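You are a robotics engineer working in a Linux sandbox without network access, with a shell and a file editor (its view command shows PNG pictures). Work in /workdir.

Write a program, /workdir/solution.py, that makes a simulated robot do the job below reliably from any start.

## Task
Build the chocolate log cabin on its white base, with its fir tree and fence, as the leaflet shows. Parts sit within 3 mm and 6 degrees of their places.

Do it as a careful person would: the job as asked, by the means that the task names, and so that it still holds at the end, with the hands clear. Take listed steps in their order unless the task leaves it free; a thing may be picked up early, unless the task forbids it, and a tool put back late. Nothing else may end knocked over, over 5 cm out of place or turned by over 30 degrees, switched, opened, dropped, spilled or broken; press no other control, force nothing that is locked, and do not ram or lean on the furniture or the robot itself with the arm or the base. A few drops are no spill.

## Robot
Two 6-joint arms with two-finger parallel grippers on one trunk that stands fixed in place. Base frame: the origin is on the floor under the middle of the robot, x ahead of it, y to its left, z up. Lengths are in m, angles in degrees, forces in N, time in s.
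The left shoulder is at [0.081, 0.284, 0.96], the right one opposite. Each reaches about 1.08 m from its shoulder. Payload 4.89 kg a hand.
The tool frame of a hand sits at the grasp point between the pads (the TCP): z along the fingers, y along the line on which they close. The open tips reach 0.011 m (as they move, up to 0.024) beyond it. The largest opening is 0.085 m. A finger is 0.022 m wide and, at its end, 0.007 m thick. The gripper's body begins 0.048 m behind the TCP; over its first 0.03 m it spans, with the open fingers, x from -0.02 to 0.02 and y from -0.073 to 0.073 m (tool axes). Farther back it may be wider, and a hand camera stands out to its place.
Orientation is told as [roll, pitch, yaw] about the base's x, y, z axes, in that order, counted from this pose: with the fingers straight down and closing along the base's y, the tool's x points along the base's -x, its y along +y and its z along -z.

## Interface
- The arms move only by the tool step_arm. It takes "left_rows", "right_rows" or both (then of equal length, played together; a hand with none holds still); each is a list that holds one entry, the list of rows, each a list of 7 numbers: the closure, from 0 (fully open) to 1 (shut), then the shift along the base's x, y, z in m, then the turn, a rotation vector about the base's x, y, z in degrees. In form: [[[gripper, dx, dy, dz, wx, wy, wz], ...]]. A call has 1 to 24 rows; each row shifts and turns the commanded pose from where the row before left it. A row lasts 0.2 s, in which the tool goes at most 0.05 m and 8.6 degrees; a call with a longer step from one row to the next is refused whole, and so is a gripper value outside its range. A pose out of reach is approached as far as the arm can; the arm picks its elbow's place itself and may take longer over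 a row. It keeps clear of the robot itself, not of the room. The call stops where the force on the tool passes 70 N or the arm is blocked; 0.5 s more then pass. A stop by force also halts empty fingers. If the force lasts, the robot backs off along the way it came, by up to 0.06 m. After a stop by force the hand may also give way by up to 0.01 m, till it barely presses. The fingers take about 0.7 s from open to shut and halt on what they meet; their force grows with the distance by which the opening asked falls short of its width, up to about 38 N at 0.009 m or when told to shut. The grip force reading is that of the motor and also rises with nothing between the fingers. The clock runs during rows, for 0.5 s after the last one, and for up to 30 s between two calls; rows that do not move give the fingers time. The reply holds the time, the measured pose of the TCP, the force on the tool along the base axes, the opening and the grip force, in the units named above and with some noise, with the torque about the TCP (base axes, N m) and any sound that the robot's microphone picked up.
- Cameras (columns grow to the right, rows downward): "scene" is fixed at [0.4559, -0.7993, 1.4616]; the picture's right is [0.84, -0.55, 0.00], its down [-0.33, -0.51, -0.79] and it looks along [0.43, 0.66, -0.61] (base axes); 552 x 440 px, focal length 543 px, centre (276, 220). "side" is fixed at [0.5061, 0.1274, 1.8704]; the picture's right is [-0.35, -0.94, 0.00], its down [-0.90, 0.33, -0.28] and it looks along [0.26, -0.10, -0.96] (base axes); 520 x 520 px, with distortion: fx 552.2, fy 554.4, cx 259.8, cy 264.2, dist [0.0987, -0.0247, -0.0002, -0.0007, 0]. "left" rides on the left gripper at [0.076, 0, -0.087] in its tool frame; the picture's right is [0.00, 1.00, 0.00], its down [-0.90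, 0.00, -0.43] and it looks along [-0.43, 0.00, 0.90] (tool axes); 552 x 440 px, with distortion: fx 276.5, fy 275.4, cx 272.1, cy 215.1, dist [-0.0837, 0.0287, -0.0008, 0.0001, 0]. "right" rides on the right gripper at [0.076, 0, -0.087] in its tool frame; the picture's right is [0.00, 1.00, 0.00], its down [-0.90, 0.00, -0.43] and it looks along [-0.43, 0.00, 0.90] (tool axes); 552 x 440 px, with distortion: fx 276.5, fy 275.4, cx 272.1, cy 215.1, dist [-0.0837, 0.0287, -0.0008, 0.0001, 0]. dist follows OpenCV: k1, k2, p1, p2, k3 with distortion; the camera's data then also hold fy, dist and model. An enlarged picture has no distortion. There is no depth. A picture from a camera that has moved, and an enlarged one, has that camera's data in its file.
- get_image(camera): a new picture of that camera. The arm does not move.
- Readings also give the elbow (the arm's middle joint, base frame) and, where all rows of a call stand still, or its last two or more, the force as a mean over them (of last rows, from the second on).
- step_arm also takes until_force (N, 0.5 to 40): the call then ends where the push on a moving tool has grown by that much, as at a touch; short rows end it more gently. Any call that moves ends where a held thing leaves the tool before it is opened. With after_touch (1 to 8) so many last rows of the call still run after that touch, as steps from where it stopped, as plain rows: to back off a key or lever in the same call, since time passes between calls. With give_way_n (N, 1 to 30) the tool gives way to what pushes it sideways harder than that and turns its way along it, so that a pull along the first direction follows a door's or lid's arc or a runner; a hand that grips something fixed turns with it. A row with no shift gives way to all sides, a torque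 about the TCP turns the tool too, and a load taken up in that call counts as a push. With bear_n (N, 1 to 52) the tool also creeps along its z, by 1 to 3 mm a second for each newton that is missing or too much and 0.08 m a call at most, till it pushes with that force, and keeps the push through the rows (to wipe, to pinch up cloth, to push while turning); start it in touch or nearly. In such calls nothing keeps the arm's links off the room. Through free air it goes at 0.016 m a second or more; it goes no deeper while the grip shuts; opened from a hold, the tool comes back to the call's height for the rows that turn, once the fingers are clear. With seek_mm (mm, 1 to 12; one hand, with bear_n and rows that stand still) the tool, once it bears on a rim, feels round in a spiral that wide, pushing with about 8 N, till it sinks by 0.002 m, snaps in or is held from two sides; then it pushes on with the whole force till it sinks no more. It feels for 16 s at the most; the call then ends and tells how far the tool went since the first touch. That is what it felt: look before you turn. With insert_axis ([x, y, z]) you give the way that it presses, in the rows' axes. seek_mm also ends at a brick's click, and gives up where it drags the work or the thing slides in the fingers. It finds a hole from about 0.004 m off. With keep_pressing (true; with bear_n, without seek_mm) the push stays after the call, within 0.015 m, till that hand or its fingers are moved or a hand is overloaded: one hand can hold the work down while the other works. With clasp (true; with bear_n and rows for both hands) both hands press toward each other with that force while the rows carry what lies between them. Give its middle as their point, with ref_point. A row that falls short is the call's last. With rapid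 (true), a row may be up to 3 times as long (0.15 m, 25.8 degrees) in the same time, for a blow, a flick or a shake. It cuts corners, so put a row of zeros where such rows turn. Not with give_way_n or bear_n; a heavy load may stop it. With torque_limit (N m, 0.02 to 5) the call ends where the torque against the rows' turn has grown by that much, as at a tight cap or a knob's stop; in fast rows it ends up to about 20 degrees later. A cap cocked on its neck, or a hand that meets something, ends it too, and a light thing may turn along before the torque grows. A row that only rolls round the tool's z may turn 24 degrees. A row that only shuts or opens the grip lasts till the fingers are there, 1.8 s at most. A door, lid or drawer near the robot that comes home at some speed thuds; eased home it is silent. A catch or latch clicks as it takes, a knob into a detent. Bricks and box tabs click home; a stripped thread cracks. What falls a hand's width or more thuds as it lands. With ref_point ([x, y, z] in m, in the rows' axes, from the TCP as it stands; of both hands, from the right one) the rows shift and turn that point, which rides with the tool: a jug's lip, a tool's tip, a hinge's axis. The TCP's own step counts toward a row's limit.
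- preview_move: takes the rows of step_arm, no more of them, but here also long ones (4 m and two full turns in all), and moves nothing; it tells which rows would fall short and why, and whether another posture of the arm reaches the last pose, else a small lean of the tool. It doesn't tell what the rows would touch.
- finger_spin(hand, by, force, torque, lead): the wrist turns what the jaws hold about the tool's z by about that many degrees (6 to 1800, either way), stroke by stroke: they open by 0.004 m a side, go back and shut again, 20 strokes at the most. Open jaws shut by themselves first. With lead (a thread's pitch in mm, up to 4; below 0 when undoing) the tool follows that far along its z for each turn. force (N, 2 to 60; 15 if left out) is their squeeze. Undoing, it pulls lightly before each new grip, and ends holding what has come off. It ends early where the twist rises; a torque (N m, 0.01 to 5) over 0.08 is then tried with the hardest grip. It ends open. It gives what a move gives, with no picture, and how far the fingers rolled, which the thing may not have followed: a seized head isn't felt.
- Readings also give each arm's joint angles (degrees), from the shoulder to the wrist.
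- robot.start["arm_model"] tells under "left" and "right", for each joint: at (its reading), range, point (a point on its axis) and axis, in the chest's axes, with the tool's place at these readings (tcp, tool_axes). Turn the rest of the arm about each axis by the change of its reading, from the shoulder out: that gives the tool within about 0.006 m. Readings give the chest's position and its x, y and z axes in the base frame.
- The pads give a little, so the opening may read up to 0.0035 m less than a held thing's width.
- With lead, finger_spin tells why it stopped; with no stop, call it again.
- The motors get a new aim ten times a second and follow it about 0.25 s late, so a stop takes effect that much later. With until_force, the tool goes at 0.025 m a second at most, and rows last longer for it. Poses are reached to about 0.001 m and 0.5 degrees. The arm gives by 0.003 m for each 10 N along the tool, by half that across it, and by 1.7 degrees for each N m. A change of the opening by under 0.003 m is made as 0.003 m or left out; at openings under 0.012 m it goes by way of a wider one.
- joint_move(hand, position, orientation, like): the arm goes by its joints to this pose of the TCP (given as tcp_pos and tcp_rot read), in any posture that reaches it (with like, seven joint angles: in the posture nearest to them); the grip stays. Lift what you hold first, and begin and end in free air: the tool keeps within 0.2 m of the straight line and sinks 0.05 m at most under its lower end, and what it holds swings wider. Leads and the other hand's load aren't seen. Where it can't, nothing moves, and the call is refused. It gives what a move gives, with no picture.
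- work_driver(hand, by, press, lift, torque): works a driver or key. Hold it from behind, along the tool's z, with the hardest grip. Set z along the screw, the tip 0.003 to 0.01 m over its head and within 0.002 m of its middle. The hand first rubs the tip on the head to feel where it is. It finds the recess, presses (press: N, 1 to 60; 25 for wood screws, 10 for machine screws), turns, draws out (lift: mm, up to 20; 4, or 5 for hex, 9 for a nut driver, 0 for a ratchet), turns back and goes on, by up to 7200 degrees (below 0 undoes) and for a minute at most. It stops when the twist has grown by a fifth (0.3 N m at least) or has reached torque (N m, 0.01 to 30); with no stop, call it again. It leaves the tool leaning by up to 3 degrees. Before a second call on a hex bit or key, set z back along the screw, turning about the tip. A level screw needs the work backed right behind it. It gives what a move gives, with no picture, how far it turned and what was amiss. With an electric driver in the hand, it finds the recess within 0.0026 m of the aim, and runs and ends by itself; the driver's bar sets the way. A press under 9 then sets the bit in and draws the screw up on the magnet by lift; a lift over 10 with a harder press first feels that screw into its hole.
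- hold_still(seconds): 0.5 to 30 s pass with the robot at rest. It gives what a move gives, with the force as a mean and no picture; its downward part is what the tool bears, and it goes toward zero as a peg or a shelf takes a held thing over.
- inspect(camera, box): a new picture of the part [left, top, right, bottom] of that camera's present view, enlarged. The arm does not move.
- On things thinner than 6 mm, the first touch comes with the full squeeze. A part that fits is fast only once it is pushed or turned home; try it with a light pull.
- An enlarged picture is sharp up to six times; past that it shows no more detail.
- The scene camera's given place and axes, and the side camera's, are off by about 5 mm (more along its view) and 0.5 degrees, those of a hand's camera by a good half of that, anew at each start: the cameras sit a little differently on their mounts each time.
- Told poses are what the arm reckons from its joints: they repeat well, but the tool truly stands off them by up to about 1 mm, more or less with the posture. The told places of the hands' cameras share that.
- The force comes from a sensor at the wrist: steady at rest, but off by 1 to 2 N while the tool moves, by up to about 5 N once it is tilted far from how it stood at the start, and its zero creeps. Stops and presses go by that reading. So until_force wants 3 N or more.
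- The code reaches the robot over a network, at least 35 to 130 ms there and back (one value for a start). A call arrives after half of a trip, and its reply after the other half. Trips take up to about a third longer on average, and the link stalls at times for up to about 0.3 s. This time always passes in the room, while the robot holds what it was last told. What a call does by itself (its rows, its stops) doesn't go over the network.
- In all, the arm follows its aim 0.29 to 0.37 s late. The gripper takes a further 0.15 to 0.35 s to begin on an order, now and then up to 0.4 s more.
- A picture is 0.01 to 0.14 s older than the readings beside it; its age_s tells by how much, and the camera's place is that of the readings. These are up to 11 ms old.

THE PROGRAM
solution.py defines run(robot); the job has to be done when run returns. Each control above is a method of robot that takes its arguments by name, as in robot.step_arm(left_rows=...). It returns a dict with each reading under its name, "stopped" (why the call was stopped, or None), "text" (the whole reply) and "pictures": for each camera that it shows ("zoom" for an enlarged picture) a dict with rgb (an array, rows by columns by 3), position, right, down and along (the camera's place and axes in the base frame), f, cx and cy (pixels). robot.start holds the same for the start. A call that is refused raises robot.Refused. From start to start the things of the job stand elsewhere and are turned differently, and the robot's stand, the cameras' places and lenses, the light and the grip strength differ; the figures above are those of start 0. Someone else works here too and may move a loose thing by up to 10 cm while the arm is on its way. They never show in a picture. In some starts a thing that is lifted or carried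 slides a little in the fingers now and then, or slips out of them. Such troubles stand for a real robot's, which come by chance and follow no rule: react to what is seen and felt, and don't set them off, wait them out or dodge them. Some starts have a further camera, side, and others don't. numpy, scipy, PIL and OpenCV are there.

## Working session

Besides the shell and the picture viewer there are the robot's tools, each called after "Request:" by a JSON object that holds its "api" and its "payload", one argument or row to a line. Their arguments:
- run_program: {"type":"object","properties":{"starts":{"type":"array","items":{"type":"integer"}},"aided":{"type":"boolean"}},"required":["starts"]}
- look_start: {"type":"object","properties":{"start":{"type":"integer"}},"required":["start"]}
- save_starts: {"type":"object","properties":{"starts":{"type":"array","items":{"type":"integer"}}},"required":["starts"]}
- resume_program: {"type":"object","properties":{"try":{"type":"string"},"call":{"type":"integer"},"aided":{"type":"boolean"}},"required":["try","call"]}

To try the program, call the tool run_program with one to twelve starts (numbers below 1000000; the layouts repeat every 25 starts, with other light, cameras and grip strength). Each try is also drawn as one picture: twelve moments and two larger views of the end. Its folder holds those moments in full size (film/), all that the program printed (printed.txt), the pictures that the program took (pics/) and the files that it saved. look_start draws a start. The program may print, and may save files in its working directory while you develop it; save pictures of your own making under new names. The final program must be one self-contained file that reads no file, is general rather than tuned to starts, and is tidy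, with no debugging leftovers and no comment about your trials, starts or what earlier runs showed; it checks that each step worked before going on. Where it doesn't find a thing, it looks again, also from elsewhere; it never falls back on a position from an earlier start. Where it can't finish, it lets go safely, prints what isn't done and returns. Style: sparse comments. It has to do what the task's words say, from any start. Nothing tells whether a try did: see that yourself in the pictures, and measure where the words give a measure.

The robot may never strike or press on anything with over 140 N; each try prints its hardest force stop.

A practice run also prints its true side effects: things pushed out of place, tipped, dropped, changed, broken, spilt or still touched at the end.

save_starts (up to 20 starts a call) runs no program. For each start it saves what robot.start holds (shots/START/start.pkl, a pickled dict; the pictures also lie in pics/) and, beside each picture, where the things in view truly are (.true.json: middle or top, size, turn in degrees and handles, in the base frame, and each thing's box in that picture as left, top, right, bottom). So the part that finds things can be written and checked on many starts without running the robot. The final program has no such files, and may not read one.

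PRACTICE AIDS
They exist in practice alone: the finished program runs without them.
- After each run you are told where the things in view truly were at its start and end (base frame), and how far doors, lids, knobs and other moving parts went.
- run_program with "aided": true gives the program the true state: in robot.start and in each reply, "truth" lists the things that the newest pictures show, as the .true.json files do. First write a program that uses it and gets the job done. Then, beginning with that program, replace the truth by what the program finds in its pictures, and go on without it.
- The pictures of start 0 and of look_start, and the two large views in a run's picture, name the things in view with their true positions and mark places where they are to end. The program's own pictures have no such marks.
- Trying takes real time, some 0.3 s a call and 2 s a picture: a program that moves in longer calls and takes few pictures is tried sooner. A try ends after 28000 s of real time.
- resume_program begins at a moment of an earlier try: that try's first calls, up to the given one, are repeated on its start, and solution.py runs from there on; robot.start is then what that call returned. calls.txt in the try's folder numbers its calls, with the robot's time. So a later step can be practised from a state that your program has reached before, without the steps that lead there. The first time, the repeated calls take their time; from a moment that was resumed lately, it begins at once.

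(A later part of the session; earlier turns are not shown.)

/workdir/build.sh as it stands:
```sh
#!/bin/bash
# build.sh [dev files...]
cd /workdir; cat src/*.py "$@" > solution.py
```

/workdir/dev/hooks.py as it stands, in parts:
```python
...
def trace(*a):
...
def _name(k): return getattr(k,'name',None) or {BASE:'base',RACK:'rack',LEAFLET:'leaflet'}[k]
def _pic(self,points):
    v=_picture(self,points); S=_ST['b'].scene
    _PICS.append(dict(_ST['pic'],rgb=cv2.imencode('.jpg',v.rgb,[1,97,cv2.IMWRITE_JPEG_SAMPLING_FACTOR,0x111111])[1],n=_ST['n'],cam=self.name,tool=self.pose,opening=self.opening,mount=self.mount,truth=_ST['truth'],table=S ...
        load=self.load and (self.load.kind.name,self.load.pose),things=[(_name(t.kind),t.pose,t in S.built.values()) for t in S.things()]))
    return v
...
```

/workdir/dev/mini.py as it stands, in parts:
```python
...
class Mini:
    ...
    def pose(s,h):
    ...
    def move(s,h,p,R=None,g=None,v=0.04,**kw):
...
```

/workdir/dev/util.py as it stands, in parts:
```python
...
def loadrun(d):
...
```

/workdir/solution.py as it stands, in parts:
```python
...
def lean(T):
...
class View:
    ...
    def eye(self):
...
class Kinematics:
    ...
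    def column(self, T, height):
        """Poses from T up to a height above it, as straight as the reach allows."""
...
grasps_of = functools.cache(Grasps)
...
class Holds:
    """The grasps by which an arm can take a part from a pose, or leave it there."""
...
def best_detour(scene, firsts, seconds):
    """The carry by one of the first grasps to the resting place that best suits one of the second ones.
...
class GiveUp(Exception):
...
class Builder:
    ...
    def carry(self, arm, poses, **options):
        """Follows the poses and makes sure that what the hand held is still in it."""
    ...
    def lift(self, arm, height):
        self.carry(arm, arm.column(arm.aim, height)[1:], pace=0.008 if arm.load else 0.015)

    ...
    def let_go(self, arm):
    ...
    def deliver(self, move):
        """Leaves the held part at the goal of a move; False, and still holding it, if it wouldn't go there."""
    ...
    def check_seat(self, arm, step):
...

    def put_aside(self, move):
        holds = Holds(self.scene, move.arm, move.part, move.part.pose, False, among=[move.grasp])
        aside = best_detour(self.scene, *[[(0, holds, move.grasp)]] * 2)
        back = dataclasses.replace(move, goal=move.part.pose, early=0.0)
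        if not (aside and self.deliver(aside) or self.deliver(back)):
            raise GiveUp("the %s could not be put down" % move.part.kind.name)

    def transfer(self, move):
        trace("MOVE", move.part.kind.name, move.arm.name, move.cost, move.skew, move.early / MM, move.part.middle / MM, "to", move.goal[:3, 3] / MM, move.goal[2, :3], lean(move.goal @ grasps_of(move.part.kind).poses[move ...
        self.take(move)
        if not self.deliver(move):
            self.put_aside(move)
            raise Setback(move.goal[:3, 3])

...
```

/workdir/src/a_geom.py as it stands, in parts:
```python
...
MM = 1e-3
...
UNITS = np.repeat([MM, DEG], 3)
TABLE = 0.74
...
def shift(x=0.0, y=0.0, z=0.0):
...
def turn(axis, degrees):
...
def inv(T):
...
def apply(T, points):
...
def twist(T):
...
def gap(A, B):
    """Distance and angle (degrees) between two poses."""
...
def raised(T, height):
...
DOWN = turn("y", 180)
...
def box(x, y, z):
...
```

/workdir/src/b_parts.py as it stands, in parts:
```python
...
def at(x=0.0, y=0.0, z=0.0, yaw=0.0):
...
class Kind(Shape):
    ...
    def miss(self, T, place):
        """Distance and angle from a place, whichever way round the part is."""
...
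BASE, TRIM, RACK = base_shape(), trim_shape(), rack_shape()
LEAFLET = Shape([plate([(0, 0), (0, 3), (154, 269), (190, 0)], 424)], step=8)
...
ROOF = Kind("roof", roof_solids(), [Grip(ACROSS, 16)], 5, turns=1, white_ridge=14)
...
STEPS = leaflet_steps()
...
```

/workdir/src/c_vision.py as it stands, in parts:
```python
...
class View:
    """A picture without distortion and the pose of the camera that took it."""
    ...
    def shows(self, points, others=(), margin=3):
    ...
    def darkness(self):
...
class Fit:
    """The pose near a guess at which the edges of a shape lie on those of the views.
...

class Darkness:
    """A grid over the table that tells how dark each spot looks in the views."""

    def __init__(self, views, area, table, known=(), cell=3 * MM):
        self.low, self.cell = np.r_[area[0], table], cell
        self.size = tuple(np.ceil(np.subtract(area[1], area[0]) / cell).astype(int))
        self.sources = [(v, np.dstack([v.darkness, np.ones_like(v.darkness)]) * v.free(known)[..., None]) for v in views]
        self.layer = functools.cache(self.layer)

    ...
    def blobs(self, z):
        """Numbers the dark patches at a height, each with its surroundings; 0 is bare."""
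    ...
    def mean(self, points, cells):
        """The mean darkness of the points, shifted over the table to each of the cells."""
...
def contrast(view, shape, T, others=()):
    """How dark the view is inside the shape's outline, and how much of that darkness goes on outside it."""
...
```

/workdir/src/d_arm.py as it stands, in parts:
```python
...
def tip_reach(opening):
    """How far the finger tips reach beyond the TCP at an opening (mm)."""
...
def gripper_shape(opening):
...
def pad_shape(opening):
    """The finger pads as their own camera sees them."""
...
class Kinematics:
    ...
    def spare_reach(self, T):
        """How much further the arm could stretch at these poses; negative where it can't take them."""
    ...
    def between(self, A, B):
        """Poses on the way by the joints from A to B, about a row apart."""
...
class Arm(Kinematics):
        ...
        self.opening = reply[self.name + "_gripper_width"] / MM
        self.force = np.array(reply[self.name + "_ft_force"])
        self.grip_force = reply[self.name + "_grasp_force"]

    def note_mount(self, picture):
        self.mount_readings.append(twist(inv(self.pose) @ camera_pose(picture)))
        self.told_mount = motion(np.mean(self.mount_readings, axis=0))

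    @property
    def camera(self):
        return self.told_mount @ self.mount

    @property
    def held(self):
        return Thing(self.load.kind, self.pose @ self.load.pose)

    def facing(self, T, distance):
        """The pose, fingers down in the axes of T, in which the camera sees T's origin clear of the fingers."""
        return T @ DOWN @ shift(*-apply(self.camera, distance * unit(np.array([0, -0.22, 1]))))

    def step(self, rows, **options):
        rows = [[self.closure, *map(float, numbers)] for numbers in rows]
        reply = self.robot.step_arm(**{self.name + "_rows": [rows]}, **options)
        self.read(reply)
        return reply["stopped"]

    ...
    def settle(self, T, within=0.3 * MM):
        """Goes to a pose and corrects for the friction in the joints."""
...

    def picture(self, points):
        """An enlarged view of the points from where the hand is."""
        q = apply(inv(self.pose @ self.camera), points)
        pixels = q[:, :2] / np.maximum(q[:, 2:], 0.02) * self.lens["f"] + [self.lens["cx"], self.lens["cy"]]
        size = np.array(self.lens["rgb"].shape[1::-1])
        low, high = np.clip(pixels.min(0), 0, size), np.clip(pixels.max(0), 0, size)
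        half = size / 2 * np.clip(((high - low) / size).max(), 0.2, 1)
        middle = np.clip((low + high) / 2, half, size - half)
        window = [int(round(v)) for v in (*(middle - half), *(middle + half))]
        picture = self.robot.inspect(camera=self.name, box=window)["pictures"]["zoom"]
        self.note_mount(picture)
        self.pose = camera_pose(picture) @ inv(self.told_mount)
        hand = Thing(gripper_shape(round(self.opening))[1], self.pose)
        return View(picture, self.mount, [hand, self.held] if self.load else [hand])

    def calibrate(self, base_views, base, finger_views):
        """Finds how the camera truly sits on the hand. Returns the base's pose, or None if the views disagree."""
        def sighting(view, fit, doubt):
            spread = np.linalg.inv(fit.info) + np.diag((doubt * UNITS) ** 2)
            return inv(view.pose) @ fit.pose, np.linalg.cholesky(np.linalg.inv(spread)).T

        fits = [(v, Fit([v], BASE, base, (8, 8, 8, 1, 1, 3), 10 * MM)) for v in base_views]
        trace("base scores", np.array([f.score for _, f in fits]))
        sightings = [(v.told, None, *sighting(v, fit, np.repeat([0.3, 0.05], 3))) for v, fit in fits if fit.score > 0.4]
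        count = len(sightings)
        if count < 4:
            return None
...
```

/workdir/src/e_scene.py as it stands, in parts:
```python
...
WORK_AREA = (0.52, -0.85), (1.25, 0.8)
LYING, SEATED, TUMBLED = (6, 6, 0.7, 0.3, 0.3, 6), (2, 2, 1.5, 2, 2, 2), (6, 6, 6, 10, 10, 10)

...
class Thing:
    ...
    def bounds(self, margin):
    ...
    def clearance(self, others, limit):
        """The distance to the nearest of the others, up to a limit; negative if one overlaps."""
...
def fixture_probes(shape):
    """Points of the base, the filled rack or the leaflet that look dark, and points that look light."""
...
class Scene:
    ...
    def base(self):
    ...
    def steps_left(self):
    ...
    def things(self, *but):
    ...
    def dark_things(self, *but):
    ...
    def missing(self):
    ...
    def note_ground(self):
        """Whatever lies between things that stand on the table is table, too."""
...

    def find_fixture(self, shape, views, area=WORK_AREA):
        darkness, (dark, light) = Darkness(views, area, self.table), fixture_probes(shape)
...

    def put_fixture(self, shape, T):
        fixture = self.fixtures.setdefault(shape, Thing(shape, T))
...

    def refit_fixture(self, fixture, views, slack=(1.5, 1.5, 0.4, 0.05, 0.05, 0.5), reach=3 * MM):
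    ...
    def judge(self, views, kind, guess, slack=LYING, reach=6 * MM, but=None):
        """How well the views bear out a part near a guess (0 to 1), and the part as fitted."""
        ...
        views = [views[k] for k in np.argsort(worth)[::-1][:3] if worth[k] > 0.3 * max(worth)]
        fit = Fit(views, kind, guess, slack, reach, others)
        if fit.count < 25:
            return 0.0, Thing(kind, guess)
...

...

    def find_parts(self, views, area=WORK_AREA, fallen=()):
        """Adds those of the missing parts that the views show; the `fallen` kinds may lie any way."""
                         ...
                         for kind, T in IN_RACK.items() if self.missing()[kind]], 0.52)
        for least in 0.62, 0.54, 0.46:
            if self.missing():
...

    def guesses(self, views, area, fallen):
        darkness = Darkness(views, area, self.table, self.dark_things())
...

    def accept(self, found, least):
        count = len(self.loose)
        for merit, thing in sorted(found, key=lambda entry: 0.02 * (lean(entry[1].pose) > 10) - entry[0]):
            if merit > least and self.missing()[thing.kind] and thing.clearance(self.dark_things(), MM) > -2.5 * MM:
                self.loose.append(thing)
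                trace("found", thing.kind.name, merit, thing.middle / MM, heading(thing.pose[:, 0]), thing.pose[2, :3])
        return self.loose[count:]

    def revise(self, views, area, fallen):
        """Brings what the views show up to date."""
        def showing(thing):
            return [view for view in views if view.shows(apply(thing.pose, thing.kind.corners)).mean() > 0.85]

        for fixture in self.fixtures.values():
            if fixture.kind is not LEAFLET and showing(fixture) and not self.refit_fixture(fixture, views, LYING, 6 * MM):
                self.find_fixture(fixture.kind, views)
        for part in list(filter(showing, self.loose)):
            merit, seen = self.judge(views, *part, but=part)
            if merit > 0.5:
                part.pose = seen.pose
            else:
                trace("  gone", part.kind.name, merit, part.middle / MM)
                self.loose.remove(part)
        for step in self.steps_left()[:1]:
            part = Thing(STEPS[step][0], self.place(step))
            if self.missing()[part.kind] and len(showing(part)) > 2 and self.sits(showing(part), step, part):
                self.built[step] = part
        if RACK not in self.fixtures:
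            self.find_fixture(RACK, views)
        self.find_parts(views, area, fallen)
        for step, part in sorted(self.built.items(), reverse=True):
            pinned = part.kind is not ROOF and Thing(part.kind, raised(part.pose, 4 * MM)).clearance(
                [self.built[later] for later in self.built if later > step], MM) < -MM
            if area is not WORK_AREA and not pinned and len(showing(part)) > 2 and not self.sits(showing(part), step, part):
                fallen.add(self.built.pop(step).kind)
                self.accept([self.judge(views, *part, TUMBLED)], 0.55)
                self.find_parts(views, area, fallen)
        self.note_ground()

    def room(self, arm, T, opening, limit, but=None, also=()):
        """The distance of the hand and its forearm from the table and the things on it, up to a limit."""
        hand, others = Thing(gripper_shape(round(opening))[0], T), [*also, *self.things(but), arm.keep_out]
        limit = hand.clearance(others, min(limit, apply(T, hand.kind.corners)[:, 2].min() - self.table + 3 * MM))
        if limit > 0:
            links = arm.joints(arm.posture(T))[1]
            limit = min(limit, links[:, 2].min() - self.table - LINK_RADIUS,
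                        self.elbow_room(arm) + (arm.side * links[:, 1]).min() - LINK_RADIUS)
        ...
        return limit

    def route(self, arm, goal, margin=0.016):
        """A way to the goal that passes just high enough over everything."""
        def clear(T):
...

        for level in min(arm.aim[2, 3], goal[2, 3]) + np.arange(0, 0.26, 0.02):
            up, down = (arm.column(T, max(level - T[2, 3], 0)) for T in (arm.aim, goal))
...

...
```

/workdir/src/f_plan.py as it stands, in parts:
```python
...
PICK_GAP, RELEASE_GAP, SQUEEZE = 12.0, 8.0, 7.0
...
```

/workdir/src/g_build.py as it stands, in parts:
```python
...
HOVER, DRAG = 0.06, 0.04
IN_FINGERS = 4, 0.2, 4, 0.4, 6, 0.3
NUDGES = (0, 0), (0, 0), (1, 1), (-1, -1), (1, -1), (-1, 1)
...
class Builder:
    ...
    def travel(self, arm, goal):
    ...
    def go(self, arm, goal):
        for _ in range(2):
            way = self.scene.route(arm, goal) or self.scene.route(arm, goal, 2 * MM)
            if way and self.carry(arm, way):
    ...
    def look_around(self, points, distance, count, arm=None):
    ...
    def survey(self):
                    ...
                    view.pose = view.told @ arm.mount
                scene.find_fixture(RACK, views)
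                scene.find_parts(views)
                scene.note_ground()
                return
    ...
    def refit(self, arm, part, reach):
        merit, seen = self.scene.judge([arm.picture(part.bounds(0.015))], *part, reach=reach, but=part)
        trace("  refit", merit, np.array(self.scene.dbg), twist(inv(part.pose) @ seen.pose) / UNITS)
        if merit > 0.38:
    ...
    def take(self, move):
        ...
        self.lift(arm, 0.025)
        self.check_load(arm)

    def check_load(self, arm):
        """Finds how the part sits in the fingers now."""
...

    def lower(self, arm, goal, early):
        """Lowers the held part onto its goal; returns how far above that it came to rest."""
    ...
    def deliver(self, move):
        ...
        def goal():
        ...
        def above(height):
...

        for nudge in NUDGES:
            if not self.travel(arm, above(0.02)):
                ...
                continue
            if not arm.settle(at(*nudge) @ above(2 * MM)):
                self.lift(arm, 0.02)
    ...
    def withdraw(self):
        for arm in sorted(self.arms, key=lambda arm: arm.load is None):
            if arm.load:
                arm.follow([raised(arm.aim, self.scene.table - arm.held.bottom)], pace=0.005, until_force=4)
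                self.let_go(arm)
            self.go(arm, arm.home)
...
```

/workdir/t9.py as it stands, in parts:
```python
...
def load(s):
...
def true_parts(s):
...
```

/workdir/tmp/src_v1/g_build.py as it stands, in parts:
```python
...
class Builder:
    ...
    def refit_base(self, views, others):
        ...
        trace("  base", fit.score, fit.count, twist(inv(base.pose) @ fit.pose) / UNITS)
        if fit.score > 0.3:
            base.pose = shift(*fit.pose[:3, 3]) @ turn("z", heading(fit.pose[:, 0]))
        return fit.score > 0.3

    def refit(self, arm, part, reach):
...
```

```bash
cd /workdir && python - <<'E'
from dev.ed import *
sub("class Darkness:",'''def best_fit(views, shape, guesses, *limits, **options):
    return max((Fit(views, shape, T, *limits, **options) for T in guesses), key=lambda fit: fit.score * fit.count ** 0.3)


def scattered(T, step):
    return [T @ at(x, y) for x in (0, -step, step) for y in (0, -step, step)]


class Darkness:''')
sub("""        fits = [(v, Fit([v], BASE, base, (8, 8, 8, 1, 1, 3), 10 * MM)) for v in base_views]
""","""        fits = [(v, best_fit([v], BASE, scattered(base, 8), (8, 8, 8, 1, 1, 3), 8 * MM)) for v in base_views]
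""")
between("    def find_fixture(","    def put_fixture",'''    def find_fixture(self, shape, views):
        darkness, (dark, light) = Darkness(views, WORK_AREA, self.table), fixture_probes(shape)
        level = shift(z=self.table)
        anywhere = np.minimum(darkness.blobs(self.table + dark[0, 2]), 1)
        matches = darkness.matches(apply(level, dark), apply(level, light), anywhere, 3, 4)
        guesses = [guess for T in matches for guess in scattered(T @ level, 10)]
        if guesses:
            fit = best_fit(views, shape, guesses, LYING, 8 * MM)
            trace("fixture", fit.score, fit.count, twist(fit.pose) / UNITS, len(guesses))
            if fit.score > 0.22:
                self.put_fixture(shape, fit.pose)

''')
sub("""        fit = Fit(views, kind, guess, slack, reach, others)
        if fit.count < 25:""","""        fit = best_fit(views, kind, [guess @ shift(x * reach) for x in (0, -1, 1)], slack, reach, others)
        if fit.count < 25:""")
between("        for least in 0.62, 0.54, 0.46:","    def guesses(",'''        count = len(self.loose)
        while self.missing():
            found = [self.judge(views, *guess) for guess in self.guesses(views, area, fallen)]
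            if not any(self.accept(found, least) for least in (0.62, 0.54, 0.4)):
                break
        for part in self.loose[count:]:
            part.doubtful |= part.kind in fallen
            if self.judge(views, *part, but=part)[0] < 0.5:
                trace("  dismissed", part.kind.name, np.array(self.dbg))
                self.loose.remove(part)

''')
E
cat > t20.py <<'E'
from t9 import *
import time,dev.util as U
L=[]; U.trace=lambda *a:L.append(a)
for d in sys.argv[1:]:
    L.clear(); s=int(d.split('start')[-1]); S=Scene(); t=time.time()
    if '_' in d:
        V=loadrun(d); M={v.p['cam']:v.p['mount'] for v in V}; V=[v for v in V if not v.p['things']][:10]
    else: V=load(s); M=None
    for k in BASE,LEAFLET: S.find_fixture(k,V)
    if M:
        for v in V: v.pose=v.told@M[v.p['cam']]
    S.find_fixture(RACK,V); t1=time.time()-t
    S.find_parts(V); bad=[]
    for k,T in true_parts(s%25):
        if k=='base': bad.append(np.round(np.array(gap(T,S.base.pose))*[1000,1],1)); continue
        m=min([KINDS[k].miss(p.pose,T) for p in S.loose if p.kind.name==k] or [(9,9)])
        if m[0]>.008 or m[1]>4: bad.append((k,round(m[0]*1000),round(m[1])))
    F=[a for a in L if a[0]=='fixture']
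    print(d,len(S.fixtures),[(round(float(a[1]),2),a[4]//9) for a in F],F[1][3][[0,1,5]].round(),'least',round(min(a[2] for a in L if a[0]=='found'),2),{k.name:n for k,n in S.missing().items()},*bad,round(t1),round(time.time()-t),flush=True)
E
export OMP_NUM_THREADS=1; (timeout 570 python t20.py 013_start{23,17,0,1,2,4} 3 11 > tmp/o1.txt 2>&1 & timeout 570 python t20.py 013_start{9,20} 012_start{8,18} 011_start{5,7} 8 18 > tmp/o2.txt 2>&1; wait); cat tmp/o1.txt tmp/o2.txt | cut -c1-250 | tail -40
```

```text
013_start23 3 [(0.52, 1), (0.33, 4), (0.43, 4)] [1042.  -79.    0.] least 0.6 {} [2.6 0.3] 9 24
013_start17 3 [(0.47, 1), (0.44, 3), (0.35, 3)] [1000. -131.    0.] least 0.51 {} [8.4 0.3] ('long log', 8, 0) 6 24
013_start0 3 [(0.48, 1), (0.25, 4), (0.36, 4)] [1033. -104.    9.] least 0.59 {} [1.8 0.1] 8 22
013_start1 3 [(0.37, 2), (0.4, 4), (0.31, 4)] [1041.  -17.    5.] least 0.58 {} [1.5 0.3] 10 23
013_start2 3 [(0.44, 1), (0.39, 4), (0.42, 4)] [1019.  -66.   -2.] least 0.63 {} [1.4 0.7] ('roof', 1, 180) 8 21
013_start4 3 [(0.5, 1), (0.41, 3), (0.44, 4)] [1039.  -95.   -7.] least 0.6 {} [1.9 0. ] 7 22
3 3 [(0.53, 1), (0.32, 4), (0.44, 4)] [1061.    3.   -1.] least 0.45 {'long log': 1} [1.4 0. ] ('long log', 186, 69) ('long log', 10, 1) 7 24
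11 3 [(0.57, 2), (0.51, 4), (0.36, 4)] [1079. -107.    9.] least 0.53 {} [5.1 0.4] 8 22
013_start9 3 [(0.52, 1), (0.38, 4), (0.36, 4)] [1080.  -63.    3.] least 0.58 {} [4.5 0.3] 10 26
013_start20 3 [(0.42, 1), (0.38, 4), (0.42, 4)] [1050.   13.  -11.] least 0.6 {} [3.9 0.4] 9 27
012_start8 3 [(0.46, 1), (0.25, 4), (0.42, 4)] [1056.    9.    4.] least 0.59 {} [6.6 0.1] 8 24
012_start18 3 [(0.45, 1), (0.33, 4), (0.43, 4)] [1102. -117.  -12.] least 0.58 {} [4.3 0.1] 8 25
011_start5 3 [(0.38, 1), (0.28, 4), (0.38, 4)] [1036.   -8.    1.] least 0.52 {} [4.5 0.4] 8 23
011_start7 3 [(0.53, 1), (0.44, 2), (0.39, 4)] [1026. -200.   -1.] least 0.59 {} [4.7 0.6] 7 20
8 3 [(0.45, 1), (0.24, 4), (0.27, 4)] [1056.   10.    4.] least 0.6 {} [6.6 0.1] 7 22
18 3 [(0.43, 1), (0.37, 4), (0.41, 4)] [1099. -118.  -12.] least 0.55 {} [4.4 0.2] 7 27
```

```bash
cd /workdir && cat > t27.py <<'E'
from dev.util import *
R=collections.defaultdict(list)
for d in sys.argv[1:]:
    V=loadrun(d); pads=at(z=15)
    for i,v in enumerate(V):
        if v.p['load'] and not V[i-1].p['load']:
            kind=KINDS[v.p['load'][0]]; L=v.p['load'][1]; o=[]
            for w in V[i:i+2]:
                if not w.p['load']: break
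                tool=w.p['tool']; SL=(2,.2,1,.4,.15,.3)
                f=Fit([w],kind,tool@L,SL,3*MM,about=tool@pads); dd=twist(inv(tool@pads)@f.pose@inv(L)@pads)/UNITS
                g=best_fit([w],kind,[raised(tool@L,-dz*MM) for dz in range(6,40,4)],SL,3*MM,about=tool@pads); d2=twist(inv(tool@pads)@g.pose@inv(L)@pads)/UNITS
                o.append((f.score,dd[0],dd[2],g.score,d2[0],d2[2]))
            if len(o)==2:
                R[kind.name].append(np.ravel(o)); o=np.array(o)
                if abs(o[:,1:3]).max()>1.8 or o[1,0]<.75*o[0,0] or ((o[:,3]>o[:,0])&(o[:,5]>3)).any(): print(d,i,kind.name,o[0],o[1])
for k,r in R.items(): r=np.array(r); print(k,len(r),'med',np.median(r,0)[[0,1,2,6,7,8]],'mad',1.48*np.median(abs(r-np.median(r,0)),0)[[0,1,2,6,7,8]])
E
OMP_NUM_THREADS=1 python t27.py 013_start{0,1,2,4,9,20,23} 012_start{8,18,9} | sed -E 's/  +/ /g'
```

```text
013_start0 65 long log [ 0.29 -1.79 0.95 0.29 -1.98 3.67] [ 0.34 -1.43 0.56 0.31 -1.96 3.57]
013_start0 108 gable [ 0.51 -0.27 0.09 0.31 -1.52 5.43] [ 0.28 1.34 0.28 0.53 -0.3 6.65]
013_start0 136 roof [ 0.55 -0.56 2.02 0.55 -0.6 2.37] [ 0.52 -0.47 1.65 0.52 -0.54 2.02]
013_start0 150 lower tree half [ 0.62 -0.19 0.1 0.47 1.02 6.04] [ 0.34 0.02 -0.56 0.35 0.25 6.29]
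013_start1 86 long log [ 0.4 -0.26 -0.14 0.27 -0.28 4.39] [ 0.3 0.28 -0.8 0.23 0.15 4.09]
013_start1 149 lower tree half [ 0.32 0.36 0.07 0.49 4.84 22.88] [ 0.02 0.22 0.02 0.04 4.46 29.5 ]
013_start2 79 short log [ 0.66 -1.61 1.71 0.11 2.16 4.06] [ 0.72 -1.69 1.86 0.11 2.23 4.05]
013_start2 143 roof [ 0.6 -0.26 1.11 0.59 -0.3 1.48] [ 0.5 0.34 0.55 0.61 -0.18 5.42]
013_start2 157 lower tree half [ 0.37 -0.22 0.83 0.64 -1.13 16.66] [ 0.43 -1.74 0.22 0.67 -1.08 16.71]
013_start4 115 gable [ 0.3 -0.62 0.07 0.39 2.14 4.89] [ 0.32 -0.36 -0.2 0.39 2.16 5.08]
013_start4 139 chimney [ 0.76 -0.45 -0.11 0.16 -2.03 5.31] [ 0.53 -0.59 -2.07 0.21 2.65 18.2 ]
013_start9 129 gable [ 0.33 -0.06 0.23 0.36 3.12 5.95] [ 0.35 0.18 -0.04 0.37 2.4 6.6 ]
013_start9 146 roof [ 0.55 -0.44 1.9 0.55 -0.38 2.27] [ 0.55 -0.1 1.69 0.55 -0.14 2.04]
013_start23 144 gable [ 0.26 -0.47 2.36 0.33 1.72 3.06] [ 0.33 -0.16 2.09 0.28 3.65 2.96]
013_start23 186 upper tree half [0.68 0.21 0.02 0.47 1.93 5.74] [ 0.4 0.48 -0.02 0.3 0.96 5.88]
012_start8 113 gable [0.32 0.04 0.26 0.44 2.46 4.49] [0.32 0.02 0.3 0.43 2.97 4.29]
012_start8 141 chimney [ 0.83 -0.06 -0.06 0.17 3.39 14.59] [ 0.6 -0.06 -0.04 0.14 0.66 17.97]
012_start18 104 gable [ 0.47 0.05 0.12 0.45 -0.83 4.8 ] [0.31 1.87 0.4 0.45 0.74 4.78]
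012_start18 134 roof [ 0.54 -0.57 1.91 0.54 -0.6 2.24] [ 0.53 -0.39 1.59 0.53 -0.42 1.96]
012_start18 162 fence [ 0.58 -0.15 0.27 0.42 -1.19 10.05] [ 0.5 -0.63 0.27 0.6 -0.62 5.96]
012_start9 117 gable [ 0.36 -0.04 0.04 0.37 3.15 5.8 ] [ 0.35 0.21 -0.18 0.38 2.47 6.3 ]
long log 64 med [ 0.39 -0.33 0.39 0.39 -0.22 0.26] mad [0.03 0.34 0.24 0.04 0.27 0.32]
short log 44 med [ 0.43 -0.34 0.44 0.45 -0.15 0.29] mad [0.04 0.28 0.2 0.06 0.32 0.26]
gable 24 med [ 0.39 -0.07 0.12 0.4 0.07 -0.01] mad [0.07 0.18 0.19 0.09 0.2 0.29]
door 9 med [ 0.68 -1.14 1.12 0.61 -0.51 0.49] mad [0.03 0.33 0.26 0.04 0.44 0.27]
roof 9 med [ 0.56 -0.44 1.62 0.53 -0.12 1.4 ] mad [0.02 0.27 0.41 0.03 0.41 0.37]
chimney 9 med [ 0.71 -0.09 -0.06 0.7 -0.08 -0.06] mad [0.07 0.19 0.12 0.1 0.26 0.14]
lower tree half 9 med [ 0.67 -0.06 0.07 0.63 0.01 0.02] mad [0.06 0.34 0.14 0.05 0.24 0.19]
upper tree half 6 med [ 0.66 0.03 -0.12 0.59 -0.11 -0.03] mad [0.02 0.3 0.23 0.08 0.2 0.14]
fence 6 med [ 0.57 -0.17 0.14 0.58 -0.27 0.17] mad [0.03 0.2 0.12 0.03 0.35 0.16]
```

```bash
cd /workdir && python - <<'E'
from dev.ed import *
sub("if fit.score > 0.22:","if fit.score > (0.15 if shape is LEAFLET else 0.25):")
sub("""                scene.find_fixture(RACK, views)
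                scene.find_parts(views)
""","""                for shape in LEAFLET, RACK:
                    scene.find_fixture(shape, views)
                scene.find_parts(views)
""")
between("        fit = best_fit(views, kind, [guess @ shift(x * reach)","    def find_parts(",'''
        def appraise(T):
            fit = Fit(views, kind, T, slack, reach, others)
            if fit.count < 25:
                return 0.0, Thing(kind, T)
            alone = [Fit([v], kind, fit.pose, (1.5, 1.5, 1, 0.3, 0.3, 0.5), 2.4 * MM, others) for v in views]
            darks = [np.subtract(*contrast(v, kind, f.pose, self.dark_things(but))) for v, f in zip(views, alone)]
            sharp, dark = np.average([[f.score for f in alone], darks], 1, [f.count + 1 for f in alone])
            return (sharp + dark) / 2, Thing(kind, fit.pose, kind is ROOF)

        merit, part = appraise(guess)
        further = [appraise(part.pose @ shift(x)) for x in (-reach, reach) if merit > 0.3]
        return max([(merit, part), *further], key=lambda entry: entry[0])

    def sits(self, views, step, part):
        """Whether a part is at the place of a step; None where the views can't tell."""
        others, place = self.things(part), self.place(step)
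        views = [view for view in views if view.shows(apply(place, part.kind.dark_points), others).mean() > 0.4]
        if not views:
            return None
        near, far = (Fit(views, part.kind, place, slack, reach, others)
                     for slack, reach in ((np.divide(SEATED, 4), 2 * MM), (SEATED, 5 * MM)))
        filled = np.mean([contrast(view, part.kind, near.pose)[0] for view in views])
        miss = max(np.divide(part.kind.miss(far.pose if far.score > near.score + 0.06 else near.pose, place), TOLERANCE))
        trace("  sits", step, np.array([near.score, far.score, filled, miss]), len(views), near.count, twist(inv(place) @ far.pose) / UNITS)
        if near.score < 0.21 or filled < 0.6 or miss > 1.1:
            return False
        return near.score > 0.25 and filled > 0.7 and miss < 0.9 or None

''')
sub("LYING, SEATED, TUMBLED =","TOLERANCE = 3 * MM, 6\nLYING, SEATED, TUMBLED =")
between("    def revise(","    def room(",'''    def revise(self, views, area, fallen):
        """Brings what the views show up to date."""
        def showing(thing):
            return [view for view in views if view.shows(apply(thing.pose, thing.kind.corners)).mean() > 0.85]

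        for fixture in self.fixtures.values():
            if fixture.kind is not LEAFLET and showing(fixture) and not self.refit_fixture(fixture, views, LYING, 6 * MM):
                self.find_fixture(fixture.kind, views)
        for part in list(filter(showing, self.loose)):
            merit, seen = self.judge(views, *part, but=part)
            if merit > 0.5:
                part.pose = seen.pose
            else:
                trace("  gone", part.kind.name, merit, part.middle / MM)
                self.loose.remove(part)
        for step in self.steps_left()[:1]:
            part = Thing(STEPS[step][0], self.place(step))
            if self.missing()[part.kind] and len(showing(part)) > 2 and self.sits(showing(part), step, part):
                self.built[step] = part
        if RACK not in self.fixtures:
            self.find_fixture(RACK, views)
        self.find_parts(views, area, fallen)
        for step, part in sorted(self.built.items(), reverse=True):
            if area is WORK_AREA or self.missing():
                break
            if not self.pinned(step) and len(showing(part)) > 2 and self.sits(showing(part), step, part) is False:
                fallen.add(self.built.pop(step).kind)
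                self.accept([self.judge(views, *part, TUMBLED)], 0.5)
                self.find_parts(views, area, fallen)
        self.note_ground()

    def pinned(self, step):
        """Whether a later part lies on the part of this step."""
        kind, T = self.built[step]
        later = [part for other, part in self.built.items() if other > step]
        return kind is not ROOF and Thing(kind, raised(T, 4 * MM)).clearance(later, MM) < -MM

''')
sub("""        if fit.score > 0.3:
            self.put_fixture(fixture.kind, fit.pose)
        return fit.score > 0.3
""","""        found = fit.score > (0.4 if fixture.kind is BASE else 0.3)
        if found:
            self.put_fixture(fixture.kind, fit.pose)
        return found
""")
sub("""            if arm.load:
                load = Thing(arm.load.kind, T @ arm.load.pose)
                if load.clearance""","""            for sag in {0, arm.sag} if arm.load and margin > 0.01 else [0] * bool(arm.load):
                load = Thing(arm.load.kind, raised(T @ arm.load.pose, -sag))
                if load.clearance""")
between("    def route(","        for level in min(",'''    def route(self, arm, goal, margin, sag=0.0):
        """A way to the goal that passes just high enough over everything, even if the load slides down by `sag`."""
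        def clear(T):
            loads = [Thing(arm.load.kind, raised(T @ arm.load.pose, -down)) for down in {0, sag} if arm.load]
            return (all(t.clearance(self.things(), min(margin, t.bottom - self.table)) > 0.9 * margin for t in loads)
                    and self.room(arm, T, arm.opening, margin) > 0.9 * margin)

''')
sub("way = self.scene.route(arm, goal) or","way = self.scene.route(arm, goal, 0.016, arm.sag) or")
sub("""    def facing(self""",'''    @property
    def sag(self):
        """How far the load could slide down and still hang in the fingers."""
        if not self.load:
            return 0.0
        points = apply(self.load.pose, self.load.kind.outline)
        top = points[abs(points[:, 0]) < 0.012, 2].min(initial=1)
        return float(np.clip((tip_reach(self.load_width) - 10) * MM - top, 0, 0.03))

    def facing(self''')
between("        self.check_load(arm)\n","    def lower(",'''
    def load_has_moved(self, arm):
        """Whether the hand's own camera gives reason to doubt how the part sits in the fingers."""
        (kind, T), view = arm.held, arm.picture(arm.held.bounds(0.012), bare=True)
        here, below = (best_fit([view], kind, [raised(T, -down * MM) for down in slides], IN_FINGERS, 3 * MM, about=arm.pose)
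                       for slides in ([0], range(6, 40, 4)))
        trace("  load", np.array([here.score, below.score]), *(twist(inv(arm.pose) @ f.pose @ inv(arm.load.pose))[:3] / MM for f in (here, below)), arm.opening, arm.grip_force)
        return (here.score < 0.22 or kind.miss(here.pose, T)[0] > 2.2 * MM
                or below.score > here.score - 0.02 and kind.miss(below.pose, T)[0] > 3 * MM)

    def measure_load(self, arm):
        """Shows the held part to the other hand's camera to find how it sits in the fingers."""
        viewer, kind = self.arms[arm is self.arms[0]], arm.load.kind
        spot = shift(0.74, -0.1 * arm.side, TABLE + 0.14)
        if not (self.travel(arm, spot @ DOWN) and self.go(viewer, viewer.facing(spot @ turn("x", 52 * viewer.side), 0.36))):
            return
        view = viewer.picture(apply(arm.pose, box((-0.07, 0.07), [0], (-0.02, 0.1))))
        fingers = Fit([view], pad_shape(arm.opening), arm.pose, (1.5, 0.5, 1.5, 0.1, 0.1, 0.1), 4 * MM, [arm.held])
        if fingers.score > 0.25:
            view.pose = arm.pose @ inv(fingers.pose) @ view.pose
        view.blockers.append(arm.hand)
        tips = arm.pose @ at(z=17)
        guesses = [tips @ turn("y", pitch) @ at(z=down) @ inv(tips) @ arm.held.pose
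                   for pitch in range(-150, 151, 15) for down in range(0, 36, 7)]
        fit = best_fit([view], kind, guesses, (6, 0.2, 6, 0.4, 10, 0.4), 7 * MM, about=tips)
        trace("  MEASURE", fingers.score, fingers.count, twist(inv(arm.pose) @ fingers.pose)[:3] / MM, fit.score, fit.count, twist(inv(tips) @ fit.pose @ inv(arm.held.pose) @ tips) / UNITS)
        if fit.score > 0.25:
            arm.load.pose = inv(arm.pose) @ fit.pose

''')
sub("IN_FINGERS = 4, 0.2, 4, 0.4, 6, 0.3","IN_FINGERS = 2, 0.2, 1, 0.4, 0.15, 0.3")
sub('''    def picture(self, points):
        """An enlarged view of the points from where the hand is."""''','''    def picture(self, points, bare=False):
        """An enlarged view of the points from where the hand is; unless `bare`, the load counts as in the way."""''')
sub("""        hand = Thing(gripper_shape(round(self.opening))[1], self.pose)
        return View(picture, self.mount, [hand, self.held] if self.load else [hand])
""","""        return View(picture, self.mount, [self.hand, self.held] if self.load and not bare else [self.hand])
""")
sub("""    @property
    def held(self):""","""    @property
    def hand(self):
        return Thing(gripper_shape(round(self.opening))[1], self.pose)

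    @property
    def held(self):""")
between("        for nudge in NUDGES:","            if not arm.settle(at(*nudge)",'''        def has_room():
            tool = raised(goal() @ inv(arm.load.pose), move.early)
            return arm.spare_reach(tool) > 0 and scene.room(arm, tool, arm.opening + RELEASE_GAP, MM) > -MM

        for tries, nudge in enumerate(NUDGES):
            if not self.travel(arm, above(0.015 + arm.sag)):
                return False
            if tries % 2 or fixture and self.load_has_moved(arm):
                self.measure_load(arm)
                if not (has_room() and self.travel(arm, above(0.015 + arm.sag))):
                    return False
            if fixture and not scene.refit_fixture(fixture, [arm.picture(t.bounds(0.01)) for t in (arm.held, fixture)]):
                scene.find_fixture(fixture.kind, self.look_around(fixture.bounds(0.1), 0.42, 3, arm))
                continue
''')
E
sed -i 's/def _pic(self,points):/def _pic(self,points,**k):/; s/v=_picture(self,points);/v=_picture(self,points,**k);/' dev/hooks.py
cat > dev/measure.py <<'E'


_moved=Builder.load_has_moved; _measure=Builder.measure_load; _seen=set()
def _m1(self,arm):
    r=_moved(self,arm); _ST['keep']=not r
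    return r or len(self.scene.built) not in (4,5,6,7,8)
def _m2(self,arm):
    T=arm.load.pose; _measure(self,arm)
Builder.load_has_moved=_m1; Builder.measure_load=_m2
E
grep -n "dbg" src/*.py | cut -c1-140; python - <<'E'
import sys; sys.path.insert(0,'/workdir')
from dev.ed import *
sub('trace("  dismissed", part.kind.name, np.array(self.dbg))','trace("  dismissed", part.kind.name)')
sub('np.array(self.scene.dbg), ','')
E
sed -n '/def deliver/,/def check_seat/p' src/g_build.py
```

```text
src/e_scene.py:173:                trace("  dismissed", part.kind.name, np.array(self.dbg))
src/g_build.py:145:        trace("  refit", merit, np.array(self.scene.dbg), twist(inv(part.pose) @ seen.pose) / UNITS)
    def deliver(self, move):
        """Leaves the held part at the goal of a move; False, and still holding it, if it wouldn't go there."""
        arm, scene, kind = move.arm, self.scene, move.part.kind
        step = next((s for s in scene.steps_left() if STEPS[s][0] is kind and kind.miss(move.goal, scene.place(s))[0] < MM), None)
        touched = [t for t in scene.fixtures.values() if Thing(kind, move.goal).clearance([t], 0.01) < 3 * MM]
        fixture = next(iter(touched), None) if step is None else scene.base
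        local, entry = inv(fixture.pose) @ move.goal if fixture else None, TRUNK * MM if step is None else kind.entry

        def goal():
            return fixture.pose @ local if fixture else move.goal

        def above(height):
            return arm.drawn_in(raised(goal() @ inv(arm.load.pose), entry + height))

        def has_room():
            tool = raised(goal() @ inv(arm.load.pose), move.early)
            return arm.spare_reach(tool) > 0 and scene.room(arm, tool, arm.opening + RELEASE_GAP, MM) > -MM

        for tries, nudge in enumerate(NUDGES):
            if not self.travel(arm, above(0.015 + arm.sag)):
                return False
            if tries % 2 or fixture and self.load_has_moved(arm):
                self.measure_load(arm)
                if not (has_room() and self.travel(arm, above(0.015 + arm.sag))):
                    return False
            if fixture and not scene.refit_fixture(fixture, [arm.picture(t.bounds(0.01)) for t in (arm.held, fixture)]):
                scene.find_fixture(fixture.kind, self.look_around(fixture.bounds(0.1), 0.42, 3, arm))
                continue
            if not arm.settle(at(*nudge) @ above(2 * MM)):
                self.lift(arm, 0.02)
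                continue
            height = self.lower(arm, at(*nudge) @ goal(), move.early)
            if height < (kind.glide + 2 * MM if fixture else 6 * MM):
                part = Thing(kind, goal(), lean(goal()) > 10)
                self.let_go(arm)
                if step is None:
                    scene.loose.append(part)
                else:
                    self.check_seat(arm, step)
                return True
            self.lift(arm, 0.02 + entry - height)
        return False

    def check_seat(self, arm, step):
```

```bash
cd /workdir && python - <<'E'
from dev.ed import *
between("        def has_room():","    def check_seat(",'''        def approach():
            tool = raised(goal() @ inv(arm.load.pose), move.early)
            return (arm.spare_reach(tool) > 0 and scene.room(arm, tool, arm.opening + RELEASE_GAP, MM) > -MM
                    and self.travel(arm, above(0.015 + arm.sag)))

        blocked = False
        for nudge in NUDGES:
            if not (blocked or approach()):
                return False
            if blocked or fixture and self.load_has_moved(arm):
                self.measure_load(arm)
                if not approach():
                    return False
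            if fixture and not scene.refit_fixture(fixture, [arm.picture(fixture.bounds(5 * MM))]):
                scene.find_fixture(fixture.kind, self.look_around(fixture.bounds(0.1), 0.42, 3, arm))
                continue
            if (arm.settle(at(*nudge) @ above(2 * MM))
                    and self.lower(arm, at(*nudge) @ goal(), move.early) < (kind.glide + 2 * MM if fixture else 6 * MM)):
                self.let_go(arm)
                if step is None:
                    scene.loose.append(Thing(kind, goal(), lean(goal()) > 10))
                else:
                    self.check_seat(arm, step)
                return True
            self.lift(arm, above(0.02)[2, 3] - arm.aim[2, 3])
            blocked = True
        return False

''')
between("    def put_aside(","    def transfer(",'''    def put_aside(self, move):
        arm, poses = move.arm, grasps_of(move.part.kind).poses
        grasp = np.argmin((((arm.load.pose @ poses - np.eye(4)) * [1, 1, 1, 50]) ** 2).sum((1, 2)))
        holds = Holds(self.scene, arm, move.part, move.part.pose, False, among=[grasp])
        aside = best_detour(self.scene, *[[(0, holds, grasp)]] * 2)
        back = dataclasses.replace(move, goal=move.part.pose, early=0.0)
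        if not (aside and self.deliver(aside) or self.deliver(back)):
            raise GiveUp("the %s could not be put down" % move.part.kind.name)

''')
sub("""        self.carry(arm, arm.column(arm.aim, height)[1:], pace""","""        self.carry(arm, arm.column(arm.aim, max(height, 0))[1:], pace""")
E
./build.sh dev/hooks.py dev/measure.py && python -m pyflakes solution.py 2>&1 | head; python -c "import solution"
```

```text
python3.13: No module named pyflakes
```

Request:
{"api": "run_program", "payload": {
  "starts": [17,1,2,0],
  "aided": true
}}

```text
start 17: the program ran to its end; ended at 1160 s after 652 calls; force stops 0; side effects: none; picture: runs/014_start17/film.png
truly, at the start (base frame, m): showpiece base middle [0.788, -0.176, 0.76], turned -22.0 degrees; long chocolate log middle [0.739, -0.006, 0.749], turned 171.0 degrees; long chocolate log middle [0.642, 0.195, 0.749], turned 85.0 degrees; short chocolate log middle [0.743, 0.124, 0.749], turned 118.0 degrees; short chocolate log middle [0.713, 0.277, 0.749], turned -119.0 degrees; long chocolate log middle [0.827, 0.131, 0.749], turned -84.0 degrees; long chocolate log middle [0.921, -0.007, 0.749], turned 176.0 degrees; short chocolate log middle [0.8, 0.264, 0.749], turned -87.0 degrees; short chocolate log middle [0.945, 0.299, 0.749], turned -105.0 degrees; long chocolate log middle [0.889, 0.144, 0.749], turned -107.0 degrees; long chocolate log middle [1.017, 0.169, 0.749], turned -127.0 degrees; chocolate gable middle [1.035, 0.291, 0.763], turned 33.0 degrees; chocolate gable middle [0.759, 0.407, 0.763], turned 83.0 degrees; chocolate roof middle [0.786, -0.434, 0.772], turned -101.0 degrees; chocolate chimney middle [0.814, -0.644, 0.753], turned -27.0 degrees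; chocolate door piece middle [0.933, -0.386, 0.773], turned -91.0 degrees
truly, at the end (base frame, m): showpiece base middle [0.788, -0.176, 0.76], turned -22.0 degrees; long chocolate log middle [0.752, -0.179, 0.779], turned 159.0 degrees; long chocolate log middle [0.775, -0.119, 0.779], turned -21.0 degrees; short chocolate log middle [0.805, -0.165, 0.788], turned 70.0 degrees; short chocolate log middle [0.72, -0.134, 0.806], turned -110.0 degrees; long chocolate log middle [0.774, -0.119, 0.797], turned -21.0 degrees; long chocolate log middle [0.751, -0.179, 0.815], turned 161.0 degrees; short chocolate log middle [0.721, -0.133, 0.788], turned -111.0 degrees; short chocolate log middle [0.804, -0.164, 0.806], turned 70.0 degrees; long chocolate log middle [0.751, -0.179, 0.797], turned -20.0 degrees; long chocolate log middle [0.772, -0.119, 0.815], turned 161.0 degrees; chocolate gable middle [0.804, -0.163, 0.838], turned -110.0 degrees; chocolate gable middle [0.718, -0.135, 0.838], turned 71.0 degrees; chocolate roof middle [0.786, -0.434, 0.772], turned -101.0 degrees; chocolate chimney middle [0.814, -0.644, 0.753], turned -27.0 degrees; chocolate door piece middle [0.991, -0.331, 0.753], turned 13.0 degrees
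Not finished: no door was found. Not in place: 1 x door, 1 x roof, 1 x chimney, 1 x lower tree half, 1 x upper tree half, 1 x fence.

start 1: the program ran to its end; ended at 1127 s after 636 calls; force stops 0; side effects: cabin roof on the floor; picture: runs/014_start1/film.png
truly, at the start (base frame, m): showpiece base middle [0.852, -0.076, 0.76], turned -8.0 degrees; long chocolate log middle [0.646, 0.053, 0.749], turned 99.0 degrees; long chocolate log middle [0.698, 0.204, 0.749], turned -96.0 degrees; short chocolate log middle [0.64, 0.311, 0.749], turned -72.0 degrees; short chocolate log middle [0.698, 0.351, 0.749], turned -92.0 degrees; long chocolate log middle [0.754, 0.138, 0.749], turned -100.0 degrees; long chocolate log middle [0.903, 0.41, 0.749], turned -84.0 degrees; short chocolate log middle [0.768, 0.319, 0.749], turned -83.0 degrees; short chocolate log middle [0.82, 0.317, 0.749], turned -80.0 degrees; long chocolate log middle [0.86, 0.148, 0.749], turned 107.0 degrees; long chocolate log middle [0.934, 0.145, 0.749], turned 97.0 degrees; chocolate gable middle [0.977, 0.445, 0.763], turned 107.0 degrees; chocolate gable middle [1.013, 0.318, 0.763], turned -55.0 degrees; chocolate roof middle [0.707, -0.306, 0.772], turned -171.0 degrees; chocolate chimney middle [0.902, -0.457, 0.753], turned -173.0 degrees; chocolate door piece middle [0.851, -0.241, 0.773], turned -83.0 degrees
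truly, at the end (base frame, m): showpiece base middle [0.852, -0.076, 0.76], turned -8.0 degrees; long chocolate log middle [0.828, -0.025, 0.779], turned -8.0 degrees; long chocolate log middle [0.829, -0.027, 0.815], turned 173.0 degrees; short chocolate log middle [0.868, -0.062, 0.788], turned -98.0 degrees; short chocolate log middle [0.869, -0.063, 0.806], turned 83.0 degrees; long chocolate log middle [0.818, -0.088, 0.779], turned 172.0 degrees; long chocolate log middle [0.819, -0.089, 0.797], turned 173.0 degrees; short chocolate log middle [0.779, -0.051, 0.788], turned 82.0 degrees; short chocolate log middle [0.779, -0.052, 0.806], turned -97.0 degrees; long chocolate log middle [0.827, -0.026, 0.797], turned 173.0 degrees; long chocolate log middle [0.821, -0.09, 0.815], turned 173.0 degrees; chocolate gable middle [0.78, -0.054, 0.838], turned 83.0 degrees; chocolate gable middle [0.869, -0.064, 0.838], turned -97.0 degrees; chocolate roof middle [0.294, -0.199, 0.032], turned -59.0 degrees; chocolate chimney middle [0.902, -0.457, 0.753], turned -173.0 degrees; chocolate door piece middle [0.816, -0.107, 0.785], turned -8.0 degrees
Not finished: no roof was found. Not in place: 1 x roof, 1 x chimney, 1 x lower tree half, 1 x upper tree half, 1 x fence.

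start 2: the program ran to its end; ended at 1455 s after 742 calls; force stops 0; side effects: none; picture: runs/014_start2/film.png
truly, at the start (base frame, m): showpiece base middle [0.817, -0.024, 0.76], turned -86.0 degrees; long chocolate log middle [0.651, 0.234, 0.749], turned -104.0 degrees; long chocolate log middle [0.75, 0.195, 0.749], turned -82.0 degrees; short chocolate log middle [0.838, 0.413, 0.749], turned -135.0 degrees; short chocolate log middle [0.651, 0.385, 0.749], turned -85.0 degrees; long chocolate log middle [0.8, 0.217, 0.749], turned -85.0 degrees; long chocolate log middle [0.869, 0.209, 0.749], turned 91.0 degrees; short chocolate log middle [0.697, 0.488, 0.749], turned 174.0 degrees; short chocolate log middle [1.085, 0.36, 0.749], turned 49.0 degrees; long chocolate log middle [0.947, -0.034, 0.749], turned 85.0 degrees; long chocolate log middle [0.967, 0.183, 0.749], turned -106.0 degrees; chocolate gable middle [0.966, 0.519, 0.763], turned -40.0 degrees; chocolate gable middle [0.906, 0.4, 0.763], turned -90.0 degrees; chocolate roof middle [0.725, -0.319, 0.772], turned 66.0 degrees; chocolate chimney middle [0.655, -0.46, 0.753], turned -10.0 degrees; chocolate door piece middle [0.853, -0.26, 0.773], turned -77.0 degrees
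truly, at the end (base frame, m): showpiece base middle [0.817, -0.024, 0.76], turned -86.0 degrees; long chocolate log middle [0.799, 0.006, 0.779], turned -85.0 degrees; long chocolate log middle [0.798, 0.007, 0.797], turned 94.0 degrees; short chocolate log middle [0.827, 0.054, 0.806], turned -175.0 degrees; short chocolate log middle [0.827, 0.054, 0.788], turned -175.0 degrees; long chocolate log middle [0.863, 0.012, 0.779], turned -85.0 degrees; long chocolate log middle [0.863, 0.012, 0.797], turned 94.0 degrees; short chocolate log middle [0.834, -0.035, 0.788], turned -175.0 degrees; short chocolate log middle [0.834, -0.035, 0.806], turned 4.0 degrees; long chocolate log middle [0.799, 0.007, 0.815], turned 94.0 degrees; long chocolate log middle [0.863, 0.012, 0.815], turned 94.0 degrees; chocolate gable middle [0.828, 0.054, 0.838], turned 4.0 degrees; chocolate gable middle [0.768, -0.193, 0.76], turned -86.0 degrees; chocolate roof middle [0.725, -0.319, 0.772], turned 66.0 degrees; chocolate chimney middle [0.655, -0.46, 0.753], turned -10.0 degrees; chocolate door piece middle [0.853, -0.26, 0.773], turned -77.0 degrees
Not finished: the gable would not go to its place. Not in place: 1 x gable, 1 x door, 1 x roof, 1 x chimney, 1 x lower tree half, 1 x upper tree half, 1 x fence.

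start 0: the program ran to its end; ended at 4555 s after 2409 calls; force stops 0; side effects: none; picture: runs/014_start0/film.png
truly, at the start (base frame, m): showpiece base middle [0.848, -0.127, 0.76], turned 179.0 degrees; long chocolate log middle [0.672, -0.101, 0.749], turned 98.0 degrees; long chocolate log middle [0.727, 0.105, 0.749], turned 90.0 degrees; short chocolate log middle [0.673, 0.346, 0.749], turned 125.0 degrees; short chocolate log middle [0.751, 0.242, 0.749], turned 169.0 degrees; long chocolate log middle [0.774, 0.098, 0.749], turned -96.0 degrees; long chocolate log middle [0.839, 0.154, 0.749], turned -83.0 degrees; short chocolate log middle [0.911, 0.231, 0.749], turned 100.0 degrees; short chocolate log middle [0.78, 0.333, 0.749], turned -18.0 degrees; long chocolate log middle [0.656, 0.178, 0.749], turned 77.0 degrees; long chocolate log middle [0.95, 0.089, 0.749], turned -104.0 degrees; chocolate gable middle [0.889, 0.369, 0.763], turned 110.0 degrees; chocolate gable middle [0.98, 0.279, 0.763], turned -81.0 degrees; chocolate roof middle [0.756, -0.36, 0.772], turned 16.0 degrees; chocolate chimney middle [1.031, -0.458, 0.753], turned -112.0 degrees; chocolate door piece middle [0.873, -0.318, 0.773], turned -91.0 degrees
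truly, at the end (base frame, m): showpiece base middle [0.848, -0.128, 0.76], turned 179.0 degrees; long chocolate log middle [0.88, -0.113, 0.797], turned -1.0 degrees; long chocolate log middle [0.879, -0.175, 0.779], turned -1.0 degrees; short chocolate log middle [0.835, -0.143, 0.806], turned -91.0 degrees; short chocolate log middle [0.925, -0.145, 0.788], turned -91.0 degrees; long chocolate log middle [0.879, -0.176, 0.797], turned 179.0 degrees; long chocolate log middle [0.88, -0.113, 0.815], turned -1.0 degrees; short chocolate log middle [0.925, -0.145, 0.806], turned -91.0 degrees; short chocolate log middle [0.834, -0.143, 0.788], turned -91.0 degrees; long chocolate log middle [0.88, -0.113, 0.779], turned -1.0 degrees; long chocolate log middle [0.879, -0.175, 0.815], turned 179.0 degrees; chocolate gable middle [0.924, -0.145, 0.838], turned 90.0 degrees; chocolate gable middle [0.746, -0.219, 0.779], turned 89.0 degrees; chocolate roof middle [0.756, -0.36, 0.772], turned 16.0 degrees; chocolate chimney middle [1.031, -0.458, 0.753], turned -112.0 degrees; chocolate door piece middle [0.873, -0.318, 0.773], turned -91.0 degrees
Not finished: the gable would not go to its place. Not in place: 1 x gable, 1 x door, 1 x roof, 1 x chimney, 1 x lower tree half, 1 x upper tree half, 1 x fence.
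```

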